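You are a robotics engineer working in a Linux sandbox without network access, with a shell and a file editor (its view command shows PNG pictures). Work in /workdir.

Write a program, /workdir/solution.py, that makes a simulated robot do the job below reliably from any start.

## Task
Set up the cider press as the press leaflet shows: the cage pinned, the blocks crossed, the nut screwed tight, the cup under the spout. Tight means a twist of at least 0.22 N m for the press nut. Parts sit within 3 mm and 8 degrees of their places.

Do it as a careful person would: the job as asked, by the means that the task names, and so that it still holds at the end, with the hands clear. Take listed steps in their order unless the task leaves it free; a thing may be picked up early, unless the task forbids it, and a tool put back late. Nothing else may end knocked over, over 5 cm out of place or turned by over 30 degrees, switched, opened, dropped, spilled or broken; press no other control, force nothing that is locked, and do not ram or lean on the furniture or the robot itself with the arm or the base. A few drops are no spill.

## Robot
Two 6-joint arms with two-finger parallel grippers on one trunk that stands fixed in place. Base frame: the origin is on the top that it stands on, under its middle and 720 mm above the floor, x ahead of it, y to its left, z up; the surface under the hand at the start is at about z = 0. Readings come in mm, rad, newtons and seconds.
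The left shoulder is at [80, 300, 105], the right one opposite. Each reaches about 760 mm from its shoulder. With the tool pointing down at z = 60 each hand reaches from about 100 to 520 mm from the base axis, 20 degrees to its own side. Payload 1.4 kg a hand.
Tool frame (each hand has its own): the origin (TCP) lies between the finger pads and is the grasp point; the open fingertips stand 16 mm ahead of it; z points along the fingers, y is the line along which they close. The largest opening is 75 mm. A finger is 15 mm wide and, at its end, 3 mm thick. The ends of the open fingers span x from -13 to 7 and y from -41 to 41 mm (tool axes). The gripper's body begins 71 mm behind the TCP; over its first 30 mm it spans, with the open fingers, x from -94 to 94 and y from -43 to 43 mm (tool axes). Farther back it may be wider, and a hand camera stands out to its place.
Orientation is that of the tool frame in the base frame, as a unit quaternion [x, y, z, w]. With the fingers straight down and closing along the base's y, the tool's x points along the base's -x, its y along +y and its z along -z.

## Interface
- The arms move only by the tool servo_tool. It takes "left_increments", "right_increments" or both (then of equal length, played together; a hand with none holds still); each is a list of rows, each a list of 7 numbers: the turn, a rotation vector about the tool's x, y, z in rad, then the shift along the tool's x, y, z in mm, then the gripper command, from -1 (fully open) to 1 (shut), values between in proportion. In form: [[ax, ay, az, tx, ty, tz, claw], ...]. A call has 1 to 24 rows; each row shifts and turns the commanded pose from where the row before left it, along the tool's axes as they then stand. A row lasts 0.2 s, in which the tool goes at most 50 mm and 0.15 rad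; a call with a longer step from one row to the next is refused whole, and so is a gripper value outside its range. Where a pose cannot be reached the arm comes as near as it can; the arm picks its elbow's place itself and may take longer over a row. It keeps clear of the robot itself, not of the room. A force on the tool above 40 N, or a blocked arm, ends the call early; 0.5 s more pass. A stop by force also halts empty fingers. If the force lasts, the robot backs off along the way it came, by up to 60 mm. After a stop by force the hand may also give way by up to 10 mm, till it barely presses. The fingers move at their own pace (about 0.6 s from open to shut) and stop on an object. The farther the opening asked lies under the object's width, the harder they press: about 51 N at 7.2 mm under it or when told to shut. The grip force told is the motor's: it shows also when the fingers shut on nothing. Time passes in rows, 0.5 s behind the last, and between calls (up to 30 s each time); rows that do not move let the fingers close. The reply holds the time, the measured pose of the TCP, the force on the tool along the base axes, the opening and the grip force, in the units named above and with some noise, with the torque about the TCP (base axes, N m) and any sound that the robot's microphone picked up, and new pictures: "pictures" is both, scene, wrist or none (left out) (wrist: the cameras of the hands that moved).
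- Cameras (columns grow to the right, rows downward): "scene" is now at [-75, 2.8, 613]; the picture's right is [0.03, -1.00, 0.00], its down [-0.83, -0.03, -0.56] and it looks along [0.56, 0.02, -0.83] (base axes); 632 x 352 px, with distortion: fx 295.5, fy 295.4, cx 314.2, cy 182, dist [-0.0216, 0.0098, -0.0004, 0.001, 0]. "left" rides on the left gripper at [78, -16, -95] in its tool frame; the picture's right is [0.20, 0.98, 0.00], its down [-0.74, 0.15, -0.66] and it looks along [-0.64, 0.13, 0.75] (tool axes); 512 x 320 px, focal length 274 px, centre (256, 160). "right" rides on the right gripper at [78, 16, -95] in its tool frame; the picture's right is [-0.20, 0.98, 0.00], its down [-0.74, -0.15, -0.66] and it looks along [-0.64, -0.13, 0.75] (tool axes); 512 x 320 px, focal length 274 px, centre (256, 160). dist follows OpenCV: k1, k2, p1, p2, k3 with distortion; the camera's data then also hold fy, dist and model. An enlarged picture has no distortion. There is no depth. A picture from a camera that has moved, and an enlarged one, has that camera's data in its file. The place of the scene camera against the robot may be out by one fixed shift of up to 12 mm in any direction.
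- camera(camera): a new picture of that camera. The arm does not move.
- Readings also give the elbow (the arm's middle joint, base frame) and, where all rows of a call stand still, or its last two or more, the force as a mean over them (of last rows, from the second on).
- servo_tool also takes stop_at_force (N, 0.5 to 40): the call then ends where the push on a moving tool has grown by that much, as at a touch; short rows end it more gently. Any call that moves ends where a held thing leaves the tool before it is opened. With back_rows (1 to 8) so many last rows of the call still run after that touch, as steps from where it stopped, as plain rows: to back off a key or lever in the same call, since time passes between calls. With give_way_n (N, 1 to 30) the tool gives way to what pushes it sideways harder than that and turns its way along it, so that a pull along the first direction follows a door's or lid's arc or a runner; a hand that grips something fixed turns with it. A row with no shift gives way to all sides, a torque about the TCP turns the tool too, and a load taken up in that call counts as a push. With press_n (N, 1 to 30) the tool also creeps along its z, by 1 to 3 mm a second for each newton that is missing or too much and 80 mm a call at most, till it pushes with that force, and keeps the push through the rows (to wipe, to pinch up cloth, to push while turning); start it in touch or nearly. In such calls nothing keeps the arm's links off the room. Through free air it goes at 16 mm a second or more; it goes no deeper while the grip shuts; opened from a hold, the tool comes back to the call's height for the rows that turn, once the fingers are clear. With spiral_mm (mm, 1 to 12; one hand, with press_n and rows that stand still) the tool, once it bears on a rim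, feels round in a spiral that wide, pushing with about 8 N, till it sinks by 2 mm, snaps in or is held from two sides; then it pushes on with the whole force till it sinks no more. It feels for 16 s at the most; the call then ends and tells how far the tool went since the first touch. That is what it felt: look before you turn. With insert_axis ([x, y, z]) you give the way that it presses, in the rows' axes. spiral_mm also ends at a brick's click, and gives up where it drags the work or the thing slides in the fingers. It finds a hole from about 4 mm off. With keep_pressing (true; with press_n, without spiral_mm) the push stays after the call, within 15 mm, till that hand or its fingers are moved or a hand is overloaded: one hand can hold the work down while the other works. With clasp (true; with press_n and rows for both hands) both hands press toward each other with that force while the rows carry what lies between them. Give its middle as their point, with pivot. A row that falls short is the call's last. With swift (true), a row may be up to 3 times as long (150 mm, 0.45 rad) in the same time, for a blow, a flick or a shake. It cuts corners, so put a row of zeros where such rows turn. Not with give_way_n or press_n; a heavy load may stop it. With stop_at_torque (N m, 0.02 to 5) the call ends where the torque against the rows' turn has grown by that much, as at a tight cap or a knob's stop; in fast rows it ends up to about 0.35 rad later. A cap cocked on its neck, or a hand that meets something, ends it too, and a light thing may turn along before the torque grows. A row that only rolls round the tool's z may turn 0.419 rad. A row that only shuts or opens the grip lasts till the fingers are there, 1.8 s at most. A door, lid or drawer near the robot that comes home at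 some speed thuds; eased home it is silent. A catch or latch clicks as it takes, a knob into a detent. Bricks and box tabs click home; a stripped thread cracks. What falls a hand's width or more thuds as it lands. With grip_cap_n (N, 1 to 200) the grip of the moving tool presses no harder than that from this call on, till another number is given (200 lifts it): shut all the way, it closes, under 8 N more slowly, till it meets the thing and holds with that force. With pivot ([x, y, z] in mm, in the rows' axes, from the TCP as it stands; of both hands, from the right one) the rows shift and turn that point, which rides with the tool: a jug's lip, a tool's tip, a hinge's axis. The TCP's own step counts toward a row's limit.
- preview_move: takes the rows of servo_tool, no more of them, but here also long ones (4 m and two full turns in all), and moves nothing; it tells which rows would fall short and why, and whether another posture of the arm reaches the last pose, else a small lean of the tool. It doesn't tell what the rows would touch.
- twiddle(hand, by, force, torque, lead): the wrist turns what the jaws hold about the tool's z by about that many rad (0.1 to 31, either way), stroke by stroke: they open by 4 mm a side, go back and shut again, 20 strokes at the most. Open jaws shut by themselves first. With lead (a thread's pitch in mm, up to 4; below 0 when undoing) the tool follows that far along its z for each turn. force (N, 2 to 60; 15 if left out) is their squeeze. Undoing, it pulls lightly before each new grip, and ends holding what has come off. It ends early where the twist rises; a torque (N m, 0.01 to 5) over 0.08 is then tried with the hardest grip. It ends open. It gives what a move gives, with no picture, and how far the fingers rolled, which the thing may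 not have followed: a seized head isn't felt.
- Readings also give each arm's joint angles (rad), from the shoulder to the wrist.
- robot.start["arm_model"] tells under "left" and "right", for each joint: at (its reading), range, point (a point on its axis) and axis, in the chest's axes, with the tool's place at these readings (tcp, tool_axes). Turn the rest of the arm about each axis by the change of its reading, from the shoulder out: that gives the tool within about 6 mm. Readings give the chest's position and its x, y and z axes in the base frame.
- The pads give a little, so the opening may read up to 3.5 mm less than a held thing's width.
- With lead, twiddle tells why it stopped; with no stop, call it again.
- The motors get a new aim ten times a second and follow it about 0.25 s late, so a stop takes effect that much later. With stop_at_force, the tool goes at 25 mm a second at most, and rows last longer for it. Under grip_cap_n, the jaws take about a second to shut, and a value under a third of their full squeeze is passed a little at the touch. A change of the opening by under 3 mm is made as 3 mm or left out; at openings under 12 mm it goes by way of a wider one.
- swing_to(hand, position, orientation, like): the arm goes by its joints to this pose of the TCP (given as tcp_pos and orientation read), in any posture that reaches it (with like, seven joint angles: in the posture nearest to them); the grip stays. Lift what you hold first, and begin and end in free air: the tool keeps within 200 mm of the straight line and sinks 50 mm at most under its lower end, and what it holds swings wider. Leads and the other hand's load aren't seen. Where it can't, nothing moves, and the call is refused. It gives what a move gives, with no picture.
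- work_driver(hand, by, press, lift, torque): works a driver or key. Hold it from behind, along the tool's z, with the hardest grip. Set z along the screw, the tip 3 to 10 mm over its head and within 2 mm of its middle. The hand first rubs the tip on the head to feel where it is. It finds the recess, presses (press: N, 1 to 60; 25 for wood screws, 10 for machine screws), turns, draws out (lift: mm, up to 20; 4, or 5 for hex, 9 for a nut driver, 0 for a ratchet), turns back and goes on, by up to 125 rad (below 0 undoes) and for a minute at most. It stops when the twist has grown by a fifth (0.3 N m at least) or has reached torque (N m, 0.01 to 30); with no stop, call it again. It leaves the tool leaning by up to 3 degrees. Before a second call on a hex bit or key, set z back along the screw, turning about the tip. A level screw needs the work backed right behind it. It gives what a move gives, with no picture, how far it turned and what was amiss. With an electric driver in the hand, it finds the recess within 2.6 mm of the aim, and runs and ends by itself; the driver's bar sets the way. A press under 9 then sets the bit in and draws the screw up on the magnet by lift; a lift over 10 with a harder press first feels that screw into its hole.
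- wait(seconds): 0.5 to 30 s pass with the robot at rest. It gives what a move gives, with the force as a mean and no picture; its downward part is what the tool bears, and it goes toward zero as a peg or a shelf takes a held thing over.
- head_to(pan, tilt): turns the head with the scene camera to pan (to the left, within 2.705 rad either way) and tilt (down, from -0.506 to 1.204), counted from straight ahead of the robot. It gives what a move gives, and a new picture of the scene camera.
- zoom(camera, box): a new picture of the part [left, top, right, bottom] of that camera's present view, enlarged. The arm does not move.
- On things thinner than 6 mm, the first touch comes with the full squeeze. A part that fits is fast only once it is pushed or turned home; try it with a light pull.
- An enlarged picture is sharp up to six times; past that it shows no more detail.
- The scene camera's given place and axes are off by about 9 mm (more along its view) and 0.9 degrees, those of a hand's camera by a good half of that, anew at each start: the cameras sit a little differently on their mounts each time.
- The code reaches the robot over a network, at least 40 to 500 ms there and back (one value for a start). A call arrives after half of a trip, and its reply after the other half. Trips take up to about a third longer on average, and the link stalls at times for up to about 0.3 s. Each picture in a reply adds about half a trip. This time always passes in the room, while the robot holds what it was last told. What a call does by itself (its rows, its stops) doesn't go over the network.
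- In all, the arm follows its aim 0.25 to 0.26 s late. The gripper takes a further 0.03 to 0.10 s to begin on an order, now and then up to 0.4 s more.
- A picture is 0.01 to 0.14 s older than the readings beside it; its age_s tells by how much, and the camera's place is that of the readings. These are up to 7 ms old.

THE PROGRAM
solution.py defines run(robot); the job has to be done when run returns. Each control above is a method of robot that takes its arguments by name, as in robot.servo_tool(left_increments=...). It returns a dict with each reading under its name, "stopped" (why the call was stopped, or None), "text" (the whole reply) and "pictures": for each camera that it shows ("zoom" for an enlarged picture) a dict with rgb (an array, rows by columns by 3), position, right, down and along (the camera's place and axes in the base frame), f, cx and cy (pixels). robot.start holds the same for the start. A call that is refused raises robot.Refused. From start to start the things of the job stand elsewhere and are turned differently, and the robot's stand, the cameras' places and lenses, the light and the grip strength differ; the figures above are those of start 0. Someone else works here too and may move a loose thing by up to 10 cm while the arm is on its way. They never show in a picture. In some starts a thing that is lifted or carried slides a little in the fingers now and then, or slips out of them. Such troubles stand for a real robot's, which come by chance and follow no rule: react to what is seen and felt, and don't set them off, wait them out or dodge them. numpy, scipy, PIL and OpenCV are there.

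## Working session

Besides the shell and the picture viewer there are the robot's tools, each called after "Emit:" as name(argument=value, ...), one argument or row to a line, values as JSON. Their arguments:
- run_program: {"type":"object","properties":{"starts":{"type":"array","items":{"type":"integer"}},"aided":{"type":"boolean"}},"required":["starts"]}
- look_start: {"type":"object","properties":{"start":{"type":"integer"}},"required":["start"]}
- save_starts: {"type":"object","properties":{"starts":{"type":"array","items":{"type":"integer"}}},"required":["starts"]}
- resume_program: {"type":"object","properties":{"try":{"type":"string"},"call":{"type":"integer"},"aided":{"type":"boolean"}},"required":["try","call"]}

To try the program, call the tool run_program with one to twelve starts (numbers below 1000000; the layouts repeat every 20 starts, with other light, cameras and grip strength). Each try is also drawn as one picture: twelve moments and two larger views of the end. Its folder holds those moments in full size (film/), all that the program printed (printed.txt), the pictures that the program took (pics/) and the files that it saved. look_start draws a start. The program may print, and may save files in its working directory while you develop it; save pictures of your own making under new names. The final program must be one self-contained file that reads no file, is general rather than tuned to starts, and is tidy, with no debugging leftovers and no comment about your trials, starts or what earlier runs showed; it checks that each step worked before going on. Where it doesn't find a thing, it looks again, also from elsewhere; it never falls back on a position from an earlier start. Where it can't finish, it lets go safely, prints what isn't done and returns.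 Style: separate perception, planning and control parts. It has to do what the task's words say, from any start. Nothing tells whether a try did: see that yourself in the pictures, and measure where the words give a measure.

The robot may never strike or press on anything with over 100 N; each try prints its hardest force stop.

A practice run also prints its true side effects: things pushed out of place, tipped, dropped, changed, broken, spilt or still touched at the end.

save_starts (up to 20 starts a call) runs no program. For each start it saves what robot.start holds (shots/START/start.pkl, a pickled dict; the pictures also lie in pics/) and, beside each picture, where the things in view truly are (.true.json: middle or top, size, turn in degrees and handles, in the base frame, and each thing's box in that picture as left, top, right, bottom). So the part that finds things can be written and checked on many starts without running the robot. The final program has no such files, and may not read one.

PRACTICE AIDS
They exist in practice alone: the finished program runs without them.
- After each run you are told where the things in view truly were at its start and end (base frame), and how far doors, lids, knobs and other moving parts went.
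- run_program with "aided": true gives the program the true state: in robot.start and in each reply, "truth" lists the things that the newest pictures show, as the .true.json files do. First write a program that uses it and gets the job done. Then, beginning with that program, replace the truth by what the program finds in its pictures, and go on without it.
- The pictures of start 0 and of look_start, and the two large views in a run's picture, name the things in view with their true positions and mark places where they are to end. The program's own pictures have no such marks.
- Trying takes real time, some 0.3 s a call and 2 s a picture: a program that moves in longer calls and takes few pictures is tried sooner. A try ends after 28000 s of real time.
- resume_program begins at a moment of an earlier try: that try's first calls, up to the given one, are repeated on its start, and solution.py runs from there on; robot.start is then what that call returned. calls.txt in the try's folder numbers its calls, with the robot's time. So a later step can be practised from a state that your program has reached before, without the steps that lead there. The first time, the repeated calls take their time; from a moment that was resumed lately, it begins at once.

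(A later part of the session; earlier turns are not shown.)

```bash
cd /workdir && cat src/g_plan.py src/h_control.py
```

```text
# ======================================================================================
# Planning: grips, places and routes
# ======================================================================================

PARK = np.array([0.0, -0.55, 1.65, 0.65, np.pi / 2, 0.0])
LEANS = np.radians(np.arange(-48, 49, 6))
PICK_ROOM, RELEASE_ROOM = 16, 6  # how much wider than the thing the fingers open


class Trouble(Exception):
    """A step did not go as planned."""


def room_solids():
    """The table top and the shelves beside it."""
    s = Shape()
    s.brick((-300, 900), (-900, 900), (-200, 0), slack=-2.5)
    s.brick((-300, 900), (-900, -650), (0, 900))
    return Solids.joined([s.finish().solids, STAND])


ROOM = room_solids()


def turns(count):
    return [pose(R=rz(2 * np.pi * n / count)) for n in range(count)]


def spins(kind):
    """The turns after which a thing is the same for the hand."""
    return turns(kind.folds or 24)


class Grip:
    """A way to hold a thing: the tool's pose in the thing's frame, and the width between the pads."""

    def __init__(self, tool, width, cost=0.0):
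        self.tool, self.width, self.cost = tool, width, cost

    def opening(self, room):
        return min(round(self.width + room), 75)


def holds(kind):
    """Where the pads may take a thing: (point, heading of the fingers' flat side, width, cost)."""
    if kind in HALVES:
        return [((70.26 * math.cos(a), 70.26 * math.sin(a), 85 - depth), a + side, 10, 0.7 * (a - np.pi / 2) ** 2 + 3 / depth)
                for a in np.radians(np.arange(10, 180, 20)) for side in (np.pi / 2, -np.pi / 2) for depth in (8, 11)]
    if kind is LID:
        return [((0, KNOB_Y, 21.5), heading(T), 15, 0) for T in turns(24)]
    if kind is BLOCK:
        return [((x, 0, z), 0, 22, (x / 45) ** 2 + z / 30) for x in range(-30, 31, 6) for z in (13, 16.5)]
    if kind is PLATE:
        return [((x, 0, 6.5), 0, 48, (x / 30) ** 2) for x in (0, 10, -10, 20, -20, 30, -30)]
    if kind is NUT:
        return [((0, 0, 15), yaw, 31, yaw ** 2) for yaw in (0, 0.3, -0.3, 0.6, -0.6)]
    height, width = {PIN: (62, 17), WASHER: (5.5, 35), CUP: (27, 56)}[kind]
    return [((0, 0, height), 0, width, 0)]


@functools.lru_cache(None)
def grips(kind):
    found = []
    for ((x, y, z), yaw, width, cost), lean in itertools.product(holds(kind), LEANS):
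        under_pad = 5.7 * abs(math.sin(lean)) + 4 * math.cos(lean)
        tool = tool_pose([x, y, max(z, under_pad + 1.2)], yaw, lean) @ pose(-PAD)
        if gripper_solids("left", width + 1).at(tool).gap_to(kind.shape.solids, 2) > -1.2:
            found.append(Grip(tool, width, cost + (lean - 0.1) ** 2))
    return found


def swung(q, angle):
    """The posture with the whole arm swung up about the shoulder."""
    return np.maximum(q - [0, angle, 0, 0, 0, 0], np.minimum(JOINT_LOW + 0.6, q))


def raised(hand, q, height):
    """The posture with the pads straight above where they are. The arm needs the tool to lean outward for that."""
    frames = link_frames(hand, q)
    pads, across = frames[-1] @ pose(PAD), frames[0][:3, 1]
    higher = inverse(hand, pose(pads[:3, 3] + height * UP, rot(-across * height / 400) @ pads[:3, :3]) @ pose(-PAD))
    return higher if joint_room(higher) > min(0.03, joint_room(q) - 0.02) else swung(q, height / 350)


def near_pose(T):
    """From here the open hand goes straight to a grip."""
    closing = T[:3, 1]
    return shifted(T, 24 * unit(UP - closing[2] * closing))


def hover_pose(hand, T):
    """From here the hand's camera has a good view of a grip."""
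    near = near_pose(T)
    back, q = near @ pose([0, 0, -42]), inverse(hand, near)
    return back if q is None or posture_cost(inverse(hand, back)) < np.inf else forward(hand, raised(hand, q, 38))


def posture_cost(q):
    room = joint_room(q)
    if room < 0.06 or abs(q[4] - np.pi / 2) > 1.1:
        return np.inf
    return 12 * max(0.25 - room, 0) ** 2 + 0.15 * (q[4] - np.pi / 2) ** 2 + 0.03 * q[5] ** 2 + 0.6 * max(1.1 - q[2], 0)


def clearance(hand, q, gap, obstacles, load=None, most=30.0):
    """The free room round an arm and its load, which is given in tool axes."""
    frames = link_frames(hand, q)
    links = [link.at(F) for link, F in zip(LINKS, frames)]
    front = [solids.at(frames[-1]) for solids in (gripper_solids(hand, gap), load) if solids]
    room = min(solids.gap_to(obstacles, most) for solids in front + [Solids.joined(links[1:])])
    trunk = Solids.joined(links[:3])
    return min(room, *(solids.gap_to(trunk, most) + 8 for solids in front))


class Site:
    """Where a thing is taken up or put down: its equivalent poses, the shifts by which it comes or goes,
    and the turn that it gets there."""

    def __init__(self, planner, thing, poses, way, room, turn=0.0):
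        self.thing, self.poses, self.way, self.room = thing, poses, way, room
        self.turn = pose(R=rz(turn))
        self.obstacles = {hand: planner.obstacles(hand, [thing]) for hand in SIDE}
        self.reach, self.best = functools.lru_cache(None)(self.reach), functools.lru_cache(None)(self.best)

    def reach(self, hand, grip):
        """The poses that the arm reaches with this grip, as (cost, index), the cheapest first."""
        found = []
        for index, T in enumerate(self.poses):
            tool, cost = T @ grip.tool, 0.0
            if tool[2, 2] < -0.6:
                for spot in (shifted(tool, self.way[0]), shifted(T @ self.turn @ grip.tool, 24 * UP), tool):
                    cost = max(cost, posture_cost(inverse(hand, spot))) if cost < np.inf else cost
                found.append((cost, index))
        return sorted(f for f in found if f[0] < np.inf)

    def bound(self, hand, grip):
        return min(self.reach(hand, grip), default=[np.inf])[0]

    def clearance(self, hand, grip, T):
        tool, own = T @ grip.tool, self.thing.shape.solids.at(T)
        wide, least = grip.opening(self.room), 8.0
        checks = [(tool, wide, 0)] + [(shifted(tool, shift), round(grip.width), 0) for shift in self.way]
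        for spot, gap, wanted in checks + [(near_pose(tool), wide, 2), (hover_pose(hand, tool), wide, 5)]:
            q = inverse(hand, spot)
            least = min(least, -9 if q is None else clearance(hand, q, gap, self.obstacles[hand], most=14) - wanted)
            if least < -1:
                return least
        return min(least, *(gripper_solids(hand, wide).at(spot).gap_to(own, 8) + 1.5 for spot in (tool, near_pose(tool))))

    def best(self, hand, grip):
        """The cost and the pose with which this grip does best here."""
        best = (np.inf, None)
        for cost, index in self.reach(hand, grip):
            if cost >= best[0]:
                break
            room = self.clearance(hand, grip, self.poses[index])
            cost += 0.06 * max(5 - room, 0) ** 2 if room > -1 else np.inf
            best = min(best, (cost, index), key=lambda b: b[0])
        return best


def cheapest(sites, choices, limit=np.inf, count=1):
    """The few (cost, hand, grip) that do best at all these sites."""
    bounds = []
    for hand, grip in choices:
        bound = grip.cost
        for site in sites:
            bound += site.bound(hand, grip) if bound < limit else 0
        bounds.append((bound, hand, grip))
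    found = []
    for bound, hand, grip in sorted(bounds, key=lambda b: b[0]):
        if bound >= (found[-1][0] if len(found) == count else limit):
            break
        cost = grip.cost
        for site in sites:
            cost += site.best(hand, grip)[0] if cost < limit else 0
        if cost < limit:
            found = sorted(found + [(cost, hand, grip)], key=lambda f: f[0])[:count]
    return found


class Transfer:
    """One hand takes a thing; `spot` is where it puts it down to take it anew, if it has to."""

    def __init__(self, cost, hand, grip, pick, spot=None):
        self.cost, self.hand, self.grip, self.thing, self.spot = cost, hand, grip, pick.thing, spot
        self.spin = spins(self.thing.kind)[pick.best(hand, grip)[1]]


class Planner:
    REGRIP_COST = 1.6

    def __init__(self, world):
        self.world = world

    def obstacles(self, hand, apart=(), parked=True):
        """What an arm has to keep clear of. The other arm counts as parked, or else as it stands."""
        world, other = self.world, next(h for h in SIDE if h != hand)
        parts = [ROOM] + ([arm_solids(other, PARK)] if parked else [world.robot_solids([other])])
        for thing in world.things:
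            if thing not in apart and not thing.hand:
                solids = world.solids(thing)
                solids.slack = solids.slack - 2.5 * (thing.kind in BOARDS)
                parts.append(solids)
        return Solids.joined(parts)

    def lift(self, thing):
        """The shifts by which a thing leaves its place, the last one first."""
        T = self.world.pose(thing)
        if thing.kind is PIN and tilt(T) < 0.3:
            return [55 * T[:3, 2], 36 * T[:3, 2]]
        return [30 * UP]

    def pick_site(self, thing):
        return Site(self, thing, [self.world.pose(thing) @ spin for spin in spins(thing.kind)], self.lift(thing), PICK_ROOM)

    def spot_site(self, thing, spot, room=PICK_ROOM):
        return Site(self, thing, [spot @ spin for spin in spins(thing.kind)], [30 * UP], room)

    def spots(self, thing):
        """Free and level places where a thing may be put down: a few for each heading."""
        world, shape = self.world, thing.shape
        others = Solids.joined([STAND] + [world.solids(t) for t in world.things if t is not thing and t.kind not in BOARDS])
        grid = np.array([[x, y, 0.0] for x in range(150, 500, 25) for y in range(-450, 451, 25)])
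        foot = shape.skin[shape.skin[:, 2] < 5][::3]
        for turn in turns(12)[:12 // (thing.kind.folds or 12)]:
            taken = []
            for middle, count in (([290, 40, 0], 3), (world.centre(thing) * [1, 1, 0], 5)):
                for point in grid[np.argsort(np.linalg.norm(grid - middle, axis=1))[:250]]:
                    if len(taken) < count and all(norm(point - other) > 60 for other in taken):
                        T = shifted(turn, point - apply(turn, shape.centre * [1, 1, 0]))
                        if shape.solids.at(shifted(T, 5 * UP)).gap_to(others, 16) > 15:
                            heights = np.array([world.ground(apply(T, foot) + 10 * spin[:3, 0]) for spin in turns(4)])
                            if np.ptp(heights) < 2.5:
                                taken.append(point)
                                yield shifted(T, heights.mean() * UP)

    def transfer(self, thing, place, avoid=()):
        """The best way to bring a thing to a site, with a stop on the table if need be; None if there is none."""
        pick = self.pick_site(thing)
        choices = [(hand, grip) for hand in SIDE for grip in grips(thing.kind) if (hand, grip) not in avoid]
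        best = next((Transfer(*found, pick) for found in cheapest([place, pick], choices)), None)
        if thing.kind is PIN or (best and best.cost < self.REGRIP_COST + 1):
            return best
        firsts, seconds = ([found for hand in SIDE for found in cheapest([site], [c for c in choices if c[0] == hand], count=14)]
                           for site in (pick, place))
        for spot in self.spots(thing) if firsts and seconds else ():
            limit = (best.cost if best else np.inf) - self.REGRIP_COST
            site = self.spot_site(thing, spot)
            for later, _, _ in cheapest([site, place], [f[1:] for f in seconds], limit - min(f[0] for f in firsts)):
                for cost, hand, grip in cheapest([site, pick], [f[1:] for f in firsts], limit - later):
                    best = Transfer(cost + later + self.REGRIP_COST, hand, grip, pick, spot)
        return best

    def route(self, hand, goal, load=None):
        """The postures by which an arm gets to a goal posture, each with its share of the wanted room."""
        world = self.world
        start, obstacles = world.joints(hand), self.obstacles(hand, parked=False)
        solids = load and load.shape.solids.at(world.filter.value[load])
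        wanted, gap = 16 + 2 * min(world.doubt(hand), 15), round(world.gap[hand])

        @functools.lru_cache(None)
        def room(q):
            return clearance(hand, np.array(q), gap, obstacles, solids, wanted)

        least, best = min(room(tuple(start)), room(tuple(goal)), 6) - 2, (np.inf, None)
        vias = [[(height, raised(hand, q, height)) for height in (0, 30, 60, 100, 150, 220)]
                + [(40 + 400 * angle, swung(q, angle)) for angle in (0.2, 0.4, 0.7, 1.2)] for q in (start, goal)]
        for (a, first), (b, second) in sorted(itertools.product(*vias), key=lambda pair: pair[0][0] + pair[1][0]):
            corners, cost, chain = [start, first, second, goal], 0.06 * (a + b), []
            for A, B in zip(corners, corners[1:]):
                steps = math.ceil(norm((B - A) * [500, 500, 400, 250, 200, 110]) / 18 - 0.01)
                chain += [tuple(A + (B - A) * (n + 1) / steps) for n in range(steps)]
            for q in chain[2::4] + chain[::4] + chain[1::2]:
                if cost < best[0]:
                    cost += 14 * (1 - room(q) / wanted) ** 2 if room(q) > least else np.inf
            best = min(best, (cost, chain), key=lambda c: c[0])
        if best[1] is None:
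            raise Trouble("there is no free route")
        return [(np.array(q), room(q) / wanted) for q in best[1]]

    def view(self, hand, point, distance=330.0):
        """A posture with room to spare from which the hand's camera sees a point; None if there is none."""
        obstacles, mount = self.obstacles(hand), self.world.filter.value[hand, "mount"]
        outward = math.atan2(point[1] - 300 * SIDE[hand], point[0] - 60)
        others = [self.world.solids(t) for t in self.world.things if norm(self.world.centre(t) - point) > 60]
        blockers, found = Solids.joined(others + [STAND]), []
        for turn, lean, far in itertools.product((0, 0.5, -0.5, 1, -1, 1.6, -1.6), (0.15, 0.4, 0.65, -0.15), (1, 0.8, 1.25)):
            T = tool_pose([0, 0, 0], outward + turn, lean)
            T = shifted(T, point - apply(T @ mount, np.array([0, 0.2, 1]) * distance * far))
            q = inverse(hand, T)
            if posture_cost(q) < np.inf and not blockers.hide(np.array([point]), apply(T, mount[:3, 3]))[0]:
                found.append((posture_cost(q) + 0.2 * abs(turn) + lean ** 2 + abs(far - 1), tuple(q)))
        wanted = 20 + 2 * min(self.world.doubt(hand), 15)
        return next((np.array(q) for _, q in sorted(found) if clearance(hand, np.array(q), 75, obstacles, most=60) > wanted), None)


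class Step:
    """One part's place in the frame of the press, and the shifts (in the part's frame) by which it gets there."""

    def __init__(self, name, kind, at, yaw, way):
        self.name, self.kind, self.place, self.way = name, kind, pose(at, rz(yaw)), np.array(way, float)
        self.thing = None


LID_TOP, PLATE_TOP, WASHER_TOP = POMACE + 11.1, POMACE + 67.1, POMACE + 77.1
CUP_OUT, BLOCK_OUT = 140.5, 32.0


def leaflet_steps():
    half_way, lid_way = [(0, 12, 78), (0, 12, 25), (0, 12, 4), (0, 0, 2.5)], [(0, 14, 54), (0, 0.5, 33), (0, 0.5, 6)]
    block_way, pin_foot = [(0, 0, 27), (0, 0, 4)], FLOOR + HIGH_EYE[1] - PIN_SHAFT
    return [Step("the low-eyed cage half", LOW_HALF, (0, 0, FLOOR), 0, half_way),
            Step("the high-eyed cage half", HIGH_HALF, (0, 0, FLOOR), np.pi, half_way),
            *(Step("a locking pin", PIN, (x, 0, pin_foot), 0, [(0, 0, 64), (0, 0, 43)]) for x in (EYE_X, -EYE_X)),
            *(Step("a lid", LID, (0, 0, POMACE), yaw, lid_way) for yaw in (-np.pi / 2, np.pi / 2)),
            *(Step("a lower block", BLOCK, (0, y, LID_TOP), 0, block_way) for y in (BLOCK_OUT, -BLOCK_OUT)),
            *(Step("an upper block", BLOCK, (x, 0, LID_TOP + 22), np.pi / 2, block_way) for x in (BLOCK_OUT, -BLOCK_OUT)),
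            Step("the thrust plate", PLATE, (0, 0, LID_TOP + 44), 0, [(0, 0, 64), (0, 0, 49), (0, 0, 5)]),
            Step("the washer", WASHER, (0, 0, PLATE_TOP), 0, [(0, 0, 52), (0, 0, 37), (0, 0, 5)]),
            Step("the press nut", NUT, (0, 0, SPINDLE_TOP - 4), 0, [(0, 0, 22), (0, 0, 7)]),
            Step("the cup", CUP, (-CUP_OUT, 0, 0), 0, [(-28, 0, 70), (-28, 0, 3), (0, 0, 3)])]


# ======================================================================================
# Control: moving the arms and the fingers
# ======================================================================================

FAST, CARRY, STEADY, SLOW = 44.0, 32.0, 12.0, 5.0  # mm a row; 330 mm count as one rad
MOST_ROWS, TOUCH = 24, 18.0


def row_time(A, B, pace):
    twist = twist_between(A, B)
    return max(norm(twist[:3]), 330 * norm(twist[3:])) / pace


def paced(start, legs):
    """Poses a row apart, through legs (pose, pace), starting and ending gently. Also gives the legs left over."""
    poses, times = [start], [0.0]
    while legs and times[-1] < MOST_ROWS - 6:
        T, pace = legs[0]
        time, left = row_time(poses[-1], T, pace), MOST_ROWS - 4 - times[-1]
        poses.append(T if time <= left else moved(poses[-1], twist_between(poses[-1], T) * left / time))
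        times.append(times[-1] + min(time, left) + 1e-9)
        legs = legs[1:] if time <= left else legs
    ramp = min(2.5, times[-1] / 2)
    middles = np.arange(math.ceil(times[-1] + ramp + 0.2)) + 0.5
    speeds = np.minimum(np.minimum(middles, middles[::-1]), max(ramp, 0.5))
    at = np.interp(np.cumsum(speeds) / speeds.sum() * times[-1], times, np.arange(len(times))).clip(max=len(times) - 1 - 1e-9)
    return [moved(poses[int(a)], twist_between(poses[int(a)], poses[int(a) + 1]) * (a % 1)) for a in at], legs


class Arms:
    def __init__(self, robot, world):
        self.robot, self.world = robot, world
        self.claw = {hand: -1.0 for hand in SIDE}
        self.load = {hand: None for hand in SIDE}
        self.width = {hand: 0.0 for hand in SIDE}

    def play(self, hand, poses, **options):
        """Sends the arm through poses as it reads them, one a row. Tells whether it was stopped."""
        twists = [twist_between(A, B) for A, B in zip([self.world.read[hand]] + poses, poses)]
        rows = [[*map(float, twist[3:]), *map(float, twist[:3]), self.claw[hand]] for twist in twists]
        try:
            self.reply = self.robot.servo_tool(**{hand + "_increments": rows}, **options)
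        except self.robot.Refused as refusal:
            raise Trouble(f"a move was refused ({refusal})")
        self.world.take(self.reply)
        thing = self.load[hand]
        if thing and self.world.gap[hand] < min(self.width[hand] / 2, 6):
            self.unload(hand)
            thing.lost = True
            raise Trouble(f"the {thing.kind.name} slipped out of the fingers")
        return bool(self.reply["stopped"])

    def follow(self, hand, legs, **options):
        while legs:
            poses, legs = paced(self.world.read[hand], legs)
            if self.play(hand, poses, **options):
                return True
        return False

    def travel(self, hand, route):
        top = CARRY if self.load[hand] else FAST
        if self.follow(hand, [(forward(hand, self.world.joints_to_read(hand, q)), np.clip(top * room, STEADY, top))
                              for q, room in route]):
            raise Trouble("the arm was stopped on its way")

    def glide(self, hand, poses, pace=STEADY, **options):
        """Moves the tool straight through true poses. Tells whether it was stopped."""
        poses = [self.world.pose_to_read(hand, T) for T in poses]
        if any(T is None for T in poses):
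            raise Trouble("a pose is out of reach")
        return self.follow(hand, [(T, pace) for T in poses], **options)

    def miss(self, hand, T):
        """How far the pads are from where this tool pose has them; a turn counts with a lever of 50 mm."""
        twist = twist_between(self.world.tool(hand) @ pose(PAD), T @ pose(PAD))
        return math.hypot(norm(twist[:3]), 50 * norm(twist[3:]))

    def settle(self, hand, T, within, tries=2):
        """The joints are soft: in free air, what is left of a move is made up for."""
        for _ in range(tries):
            if self.miss(hand, T) > within:
                self.glide(hand, [T], SLOW)

    def set_gap(self, hand, gap):
        self.claw[hand] = float(np.clip(1 - gap / 37.5, -1, 1))

    def move_fingers(self, hand, gap, **options):
        self.set_gap(hand, gap)
        self.play(hand, [self.world.read[hand]], **options)

    def grasp(self, hand, thing, grip, cap):
        """Shuts the fingers on a thing that lies between them as the grip has it."""
        world = self.world
        self.move_fingers(hand, 0, grip_cap_n=cap)
        if not -5 < world.gap[hand] - grip.width < 3.5:
            raise Trouble(f"the fingers did not shut well on the {thing.kind.name}")
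        world.attach(thing, hand, grip.tool)
        self.load[hand], self.width[hand] = thing, grip.width

    def unload(self, hand):
        self.world.detach(self.load[hand])
        self.load[hand] = None

    def release(self, hand):
        self.unload(hand)
        self.move_fingers(hand, self.width[hand] + RELEASE_ROOM)
```

```bash
cd /workdir && cat src/i_job.py dev/rec.py dev/exp8.py
```

```text
# ======================================================================================
# The job
# ======================================================================================

CUP_SQUEEZE, FULL_SQUEEZE = 18.0, 200.0
PITCH, STIR_RADIUS, FIRST_TURN = 4.0, 31.0, 1.6
FINGERTIP = np.array([1.3, 0.0, TIP])


class Job:
    def __init__(self, robot):
        self.world = World(robot.start)
        self.watcher, self.planner = Watcher(robot, self.world), Planner(self.world)
        self.arms, self.steps = Arms(robot, self.world), leaflet_steps()
        self.failed_grips = []

    # ---- getting about

    def go(self, hand, q):
        other = next(h for h in SIDE if h != hand)
        for mover, goal in ((other, PARK), (hand, q)):
            if abs(self.world.joints(mover) - goal).max() > (0.12 if goal is PARK else 0.01):
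                self.arms.travel(mover, self.planner.route(mover, goal, self.arms.load[mover]))

    def go_to(self, hand, T):
        q = inverse(hand, T)
        if joint_room(q) < 0:
            raise Trouble("a pose is out of reach")
        self.go(hand, q)

    def park(self):
        self.go("left", PARK)

    def look_from(self, hand, point, distance=330.0):
        """Brings a hand's camera to see a point and gives its picture; None if there is no such view."""
        q = self.planner.view(hand, np.array(point, float), distance)
        if q is not None:
            self.go(hand, q)
            return self.watcher.hand_picture(hand)

    # ---- finding things

    def begin(self):
        world, arms = self.world, self.arms
        for hand in SIDE:
            clear = shifted(world.read[hand], 70 * UP) @ pose(R=ry(-0.45))
            arms.follow(hand, [(clear, FAST)])
            arms.travel(hand, [(world.joints(hand) + (PARK - world.joints(hand)) * n / 12, 1.0) for n in range(1, 13)])
        self.watcher.aim_head()
        self.watcher.survey()
        for hand in SIDE:
            own = [world.centre(t) for t in world.things if t.kind in PARTS and (world.centre(t)[1] > 0) == (hand == "left")]
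            for point, distance in [(np.median(own, axis=0), 370)] * bool(own) + [(world.centre(t), 330) for t in world.of_kind(PRESS)]:
                picture = self.look_from(hand, point, distance)
                if picture:
                    self.watcher.calibrate(picture)
                    self.watcher.observe(picture, most=10)

    def look_for(self, kind):
        """Looks for things of a kind: with the head, then with the hands wherever the head does not see."""
        watcher = self.watcher
        self.park()
        watcher.survey()
        tried = []
        while kind in watcher.missing() and len(tried) < 12:
            spots = np.array([p for p in watcher.unseen if all(norm(p - other) > 90 for other in tried)])
            if not len(spots):
                return
            point = spots[(np.linalg.norm(spots[:, None] - spots, axis=-1) < 110).sum(1).argmax()]
            tried.append(point)
            picture = self.look_from("left" if point[1] > 0 else "right", point)
            if picture:
                watcher.observe(picture)
                watcher.search(picture, (point[:2] - 150, point[:2] + 150))

    def loose(self, kind):
        return [t for t in self.world.of_kind(kind) if not t.lost and all(t is not step.thing for step in self.steps)]

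    # ---- places

    def goal(self, step):
        """A part's place. The second half and the pins go by the eyes that are there."""
        world, low, high = self.world, *(s.thing for s in self.steps[:2])
        press = world.pose(world.of_kind(PRESS)[0])
        T = press @ step.place
        if step.kind is HIGH_HALF and low:
            T = pose([*world.pose(low)[:2, 3], T[2, 3]], rz(heading(world.pose(low)) + np.pi))
        elif step.kind is PIN and low and high:
            eyes = [apply(world.pose(half), [side * step.place[0, 3], 0, 56]) for half, side in ((low, 1), (high, -1))]
            T = pose([*(0.35 * eyes[0] + 0.65 * eyes[1])[:2], T[2, 3]], T[:3, :3])
        return T

    def goal_spins(self, step):
        return turns(24) if step.kind is NUT else spins(step.kind)

    def goal_site(self, step, thing):
        T = self.goal(step)
        return Site(self.planner, thing, [T @ spin for spin in self.goal_spins(step)], step.way @ T[:3, :3].T, RELEASE_ROOM,
                    -FIRST_TURN * (step.kind is NUT))

    def landmarks(self, step):
        halves = [s.thing for s in self.steps[:2] if s.thing and step.kind in HALVES + (PIN, LID)]
        return self.world.of_kind(PRESS) + halves

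    def error(self, thing, T, kind_spins):
        """How far a thing is from a pose: sideways, upward and in angle."""
        P = self.world.pose(thing)
        shift = self.world.centre(thing) - apply(T, thing.shape.centre)
        angle = min(norm(rotvec((inv(T @ spin) @ P)[:3, :3])) for spin in kind_spins) if len(kind_spins) < 3 else tilt(inv(T) @ P)
        return norm(shift[:2]), shift[2], angle

    # ---- taking and putting

    def take(self, plan):
        world, arms, hand, thing, grip = self.world, self.arms, plan.hand, plan.thing, plan.grip
        world.turn_frame(thing, plan.spin)

        def target():
            return world.pose(thing) @ grip.tool

        planned = target()
        arms.set_gap(hand, grip.opening(PICK_ROOM))
        self.go_to(hand, hover_pose(hand, planned))
        shown = thing in self.watcher.look(hand, [thing])
        if not thing.lost and norm((target() - planned)[:3, 3]) < 12:
            arms.glide(hand, [near_pose(target())])
            shown |= thing in self.watcher.look(hand, [thing])
        if thing.lost or not shown or norm((target() - planned)[:3, 3]) > 12:
            thing.lost |= not shown
            raise Trouble(f"the {thing.kind.name} is not where it was")
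        arms.settle(hand, near_pose(target()), 2.0, 1)
        if arms.glide(hand, [target()], SLOW, stop_at_force=TOUCH) and arms.miss(hand, target()) > 3:
            raise Trouble(f"the fingers met something on their way to the {thing.kind.name}")
        arms.settle(hand, target(), 1.2, 1)
        lift = self.planner.lift(thing)
        arms.grasp(hand, thing, grip, CUP_SQUEEZE if thing.kind is CUP else FULL_SQUEEZE)
        if arms.glide(hand, [shifted(world.tool(hand), lift[0])], 8):
            raise Trouble(f"the {thing.kind.name} does not come free")
        self.watcher.look(hand, [thing])

    def lower(self, thing, goal, site, landmarks):
        """Carries a held thing along a site's way, looking and correcting, until it is down."""
        world, arms, hand = self.world, self.arms, thing.hand
        cost, index = site.best(hand, Grip(inv(world.filter.value[thing]), arms.width[hand]))
        if index is None:
            raise Trouble(f"the {thing.kind.name} cannot be put down as it is held")
        spin = inv(goal()) @ site.poses[index]

        def target(shift):
            return shifted(goal() @ spin, shift) @ inv(world.filter.value[thing])

        self.go_to(hand, target(site.way[0]))
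        self.watcher.look(hand, landmarks + [thing])
        arms.settle(hand, target(site.way[0]), 2.5, 1)
        for shift in site.way[1:]:
            if arms.glide(hand, [target(shift)], SLOW, stop_at_force=TOUCH):
                raise Trouble(f"the {thing.kind.name} met something on its way")
            for _ in range(3):
                self.watcher.look(hand, landmarks + [thing])
                miss = arms.miss(hand, target(shift))
                arms.settle(hand, target(shift), 0.7)
                if miss < 1.6:
                    break
        arms.glide(hand, [target(-1.0 * UP)], SLOW, stop_at_force=TOUCH)
        self.watcher.look(hand, landmarks + [thing])

    def let_go(self, thing, landmarks):
        hand, arms = thing.hand, self.arms
        arms.release(hand)
        T = self.world.tool(hand)
        arms.glide(hand, [near_pose(T), hover_pose(hand, T)], 9)
        return thing in self.watcher.look(hand, landmarks + [thing])

    def put_aside(self, thing, spot):
        site = self.planner.spot_site(thing, spot, RELEASE_ROOM)
        self.lower(thing, lambda: spot, site, [])
        self.let_go(thing, [])

    def fetch(self, step):
        """Takes a part for a step, in a grip that suits its place."""
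        for _ in range(3):
            if not self.loose(step.kind):
                self.look_for(step.kind)
            plans = [self.planner.transfer(t, self.goal_site(step, t), self.failed_grips) for t in self.loose(step.kind)]
            plan = min(filter(None, plans), key=lambda p: p.cost, default=None)
            if not plan:
                raise Trouble(f"no {step.kind.name} is found within reach")
            self.take(plan)
            if plan.spot is None:
                return plan.thing
            self.put_aside(plan.thing, plan.spot)
        raise Trouble(f"no grip on the {step.kind.name} suits its place")

    def do(self, step):
        thing = self.fetch(step)
        self.lower(thing, lambda: self.goal(step), self.goal_site(step, thing), self.landmarks(step))
        if step.kind is NUT:
            return self.screw(step, thing)
        self.let_go(thing, self.landmarks(step))
        self.watcher.zoom_on(self.world.centre(thing), thing.shape.radius + 30, self.landmarks(step) + [thing])
        step.thing = thing

    def recover(self):
        world, arms = self.world, self.arms
        for hand in SIDE:
            if abs(world.joints(hand) - PARK).max() > 0.12:
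                if arms.load[hand]:
                    arms.release(hand)
                elif world.gap[hand] < 60:
                    arms.move_fingers(hand, world.gap[hand] + 10)
                arms.travel(hand, [(raised(hand, world.joints(hand), 50), 0.3)])
        self.park()
        self.watcher.survey()

    def run(self):
        self.begin()
        for step in self.steps:
            for _ in range(2):
                try:
                    self.do(step)
                    break
                except Trouble as trouble:
                    print(f"With {step.name}: {trouble}.")
                    self.recover()
        self.park()


def run(robot):
    Job(robot).run()
# ---- practice add-on: watchdog + recorder
import signal, pickle, time, traceback
LOG = []; EVENTS = []; STATE = {'calls': 0, 'job': None}
class Recorder:
    def __init__(self, robot):
        self.robot, self.start, self.Refused = robot, robot.start, robot.Refused
        LOG.append(('start', {}, self.strip(robot.start)))
    def strip(self, r):
        e = {k: v for k, v in r.items() if k not in ('pictures', 'text')}
        e['pictures'] = {c: {k: v for k, v in p.items() if k != 'rgb'} for c, p in r.get('pictures', {}).items()}
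        if r.get('stopped') or any(w in r.get('text', '') for w in ('sound', 'heard')): e['text'] = r.get('text')
        return e
    def __getattr__(self, name):
        def call(**kw):
            STATE['calls'] += 1
            try: r = getattr(self.robot, name)(**kw)
            except self.Refused as e:
                LOG.append((name, kw, {'refused': str(e)})); raise
            LOG.append((name, kw, self.strip(r))); return r
        return call
def note(tag, **data):
    job = STATE['job']; w = job.world
    EVENTS.append(dict(tag=tag, call=STATE['calls'], things=[(t.kind.name, w.pose(t), t.hand, t.lost) for t in w.things],
                       tools={h: w.tool(h) for h in SIDE}, doubt={h: w.doubt(h) for h in SIDE}, **data))
def traced(cls, name):
    inner = getattr(cls, name)
    def outer(self, *a, **k):
        t = time.process_time(); label = ' '.join(str(getattr(x, 'name', None) or getattr(getattr(x, 'kind', None), 'name', '')) for x in a).strip()
        note('>' + name, label=label)
        try: return inner(self, *a, **k)
        except Trouble as e: note('!' + name, label=str(e)); raise
        finally: note('<' + name, label=label, cpu=time.process_time() - t)
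    setattr(cls, name, outer)
def recorded(robot, main, limit=9000):
    def boom(*a): raise RuntimeError('watchdog')
    signal.signal(signal.SIGALRM, boom); signal.alarm(limit)
    for name in ('begin', 'take', 'lower', 'let_go', 'do', 'recover', 'look_for', 'screw'):
        if hasattr(Job, name): traced(Job, name)
    traced(Watcher, 'observe'); traced(Watcher, 'survey')
    try:
        STATE['job'] = job = Job(Recorder(robot)); main(job)
    except Exception: print(traceback.format_exc()[-700:])
    signal.alarm(0)
    pickle.dump((LOG, EVENTS), open('log.pkl', 'wb'))
def start_id(robot):
    return {295.5: 0, 276.4: 1, 238.8: 2, 282.9: 3, 229.6: 4, 272.0: 5, 234.1: 6, 251.2: 7, 238.6: 8, 248.5: 9, 271.7: 10, 229.5: 11, 240.0: 12, 230.0: 13, 253.5: 14, 244.6: 15, 296.8: 16, 221.0: 17, 282.1: 18, 275.8: 19}.get(round(robot.start['pictures']['scene']['f'], 1), -1)
def run(robot):
    recorded(robot, lambda job: job.run())
MODE = {'turn': True, 'turns': 3}
def stir_path(job, hand, R, centre, a0, a1, z0, z1):
    n = max(2, int(abs(a1 - a0) / 0.2))
    return [pose(np.array([centre[0] + STIR_RADIUS * math.cos(a), centre[1] + STIR_RADIUS * math.sin(a), z]) - R @ FINGERTIP, R)
            for a, z in zip(np.linspace(a0, a1, n + 1), np.linspace(z0, z1, n + 1))]
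def screw(self, step, nut):
    world, arms, hand = self.world, self.arms, nut.hand
    press = world.of_kind(PRESS)[0]
    def snap(): 
        self.watcher.hand_picture(hand); self.watcher.scene_picture(apply(world.pose(press), [0, 0, 200]), 50); note('snap')
    arms.glide(hand, [shifted(world.tool(hand), -3 * UP)], 2, stop_at_force=15); snap()
    if MODE['turn']:
        for part in range(2):
            axis = pose(apply(world.pose(press), [0, 0, 200])); T = world.tool(hand)
            arms.glide(hand, [axis @ pose([0, 0, PITCH * a / 2 / np.pi], rz(a)) @ inv(axis) @ T for a in np.linspace(0, -FIRST_TURN / 2, 6)[1:]], 25); snap()
    self.let_go(nut, [press]); snap()
    centre = apply(world.pose(press), [0, 0, 200]); z = world.pose(nut)[2, 3] + 10; a = heading(world.pose(nut)) + np.pi / 2
    R = tool_pose([0, 0, 0], math.atan2(centre[1] - 300 * SIDE[hand], centre[0] - 60), 0.45 if hand == 'right' else 0.7)[:3, :3]
    arms.move_fingers(hand, 0)
    first = stir_path(self, hand, R, centre, a, a - 1, z, z)[0]
    self.go_to(hand, shifted(first, 28 * UP)); self.watcher.look(hand, [press]); first = stir_path(self, hand, R, apply(world.pose(press), [0, 0, 200]), a, a - 1, z, z)[0]
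    arms.settle(hand, shifted(first, 28 * UP), 1.5); arms.glide(hand, [first], SLOW, stop_at_force=TOUCH)
    centre = apply(world.pose(press), [0, 0, 200])
    for k in range(2 * MODE['turns']):
        z1 = max(z - PITCH / 2, MODE.get('floor', 0))
        stopped = arms.glide(hand, stir_path(self, hand, R, centre, a, a - np.pi, z, z1)[1:], 8 if k < MODE.get('free', 99) else 5, **({} if k < MODE.get('free', 99) else {'stop_at_force': 16}))
        a, z = a - np.pi, z1; snap()
        if stopped: break
    arms.glide(hand, [shifted(world.tool(hand), 30 * UP)]); snap()
Job.screw = screw
def main(job):
    sid = start_id(job.watcher.robot); S = job.steps
    job.begin()
    todo = {4: [12], 6: [12, 13], 7: [0, 1, 2, 3], 11: [0, 1, 2, 3], 13: list(range(4, 13)), 10: [4, 5, 6, 7, 13]}[sid]
    if sid == 6: MODE['turn'] = False
    if sid == 13: MODE.update(turns=8, free=6, floor=195)
    for i in todo:
        for _ in range(2):
            try: job.do(S[i]); break
            except Trouble as trouble:
                print(i, trouble); job.recover()
    job.park(); job.watcher.table_picture()
def run(robot):
    recorded(robot, main, 3000)
```

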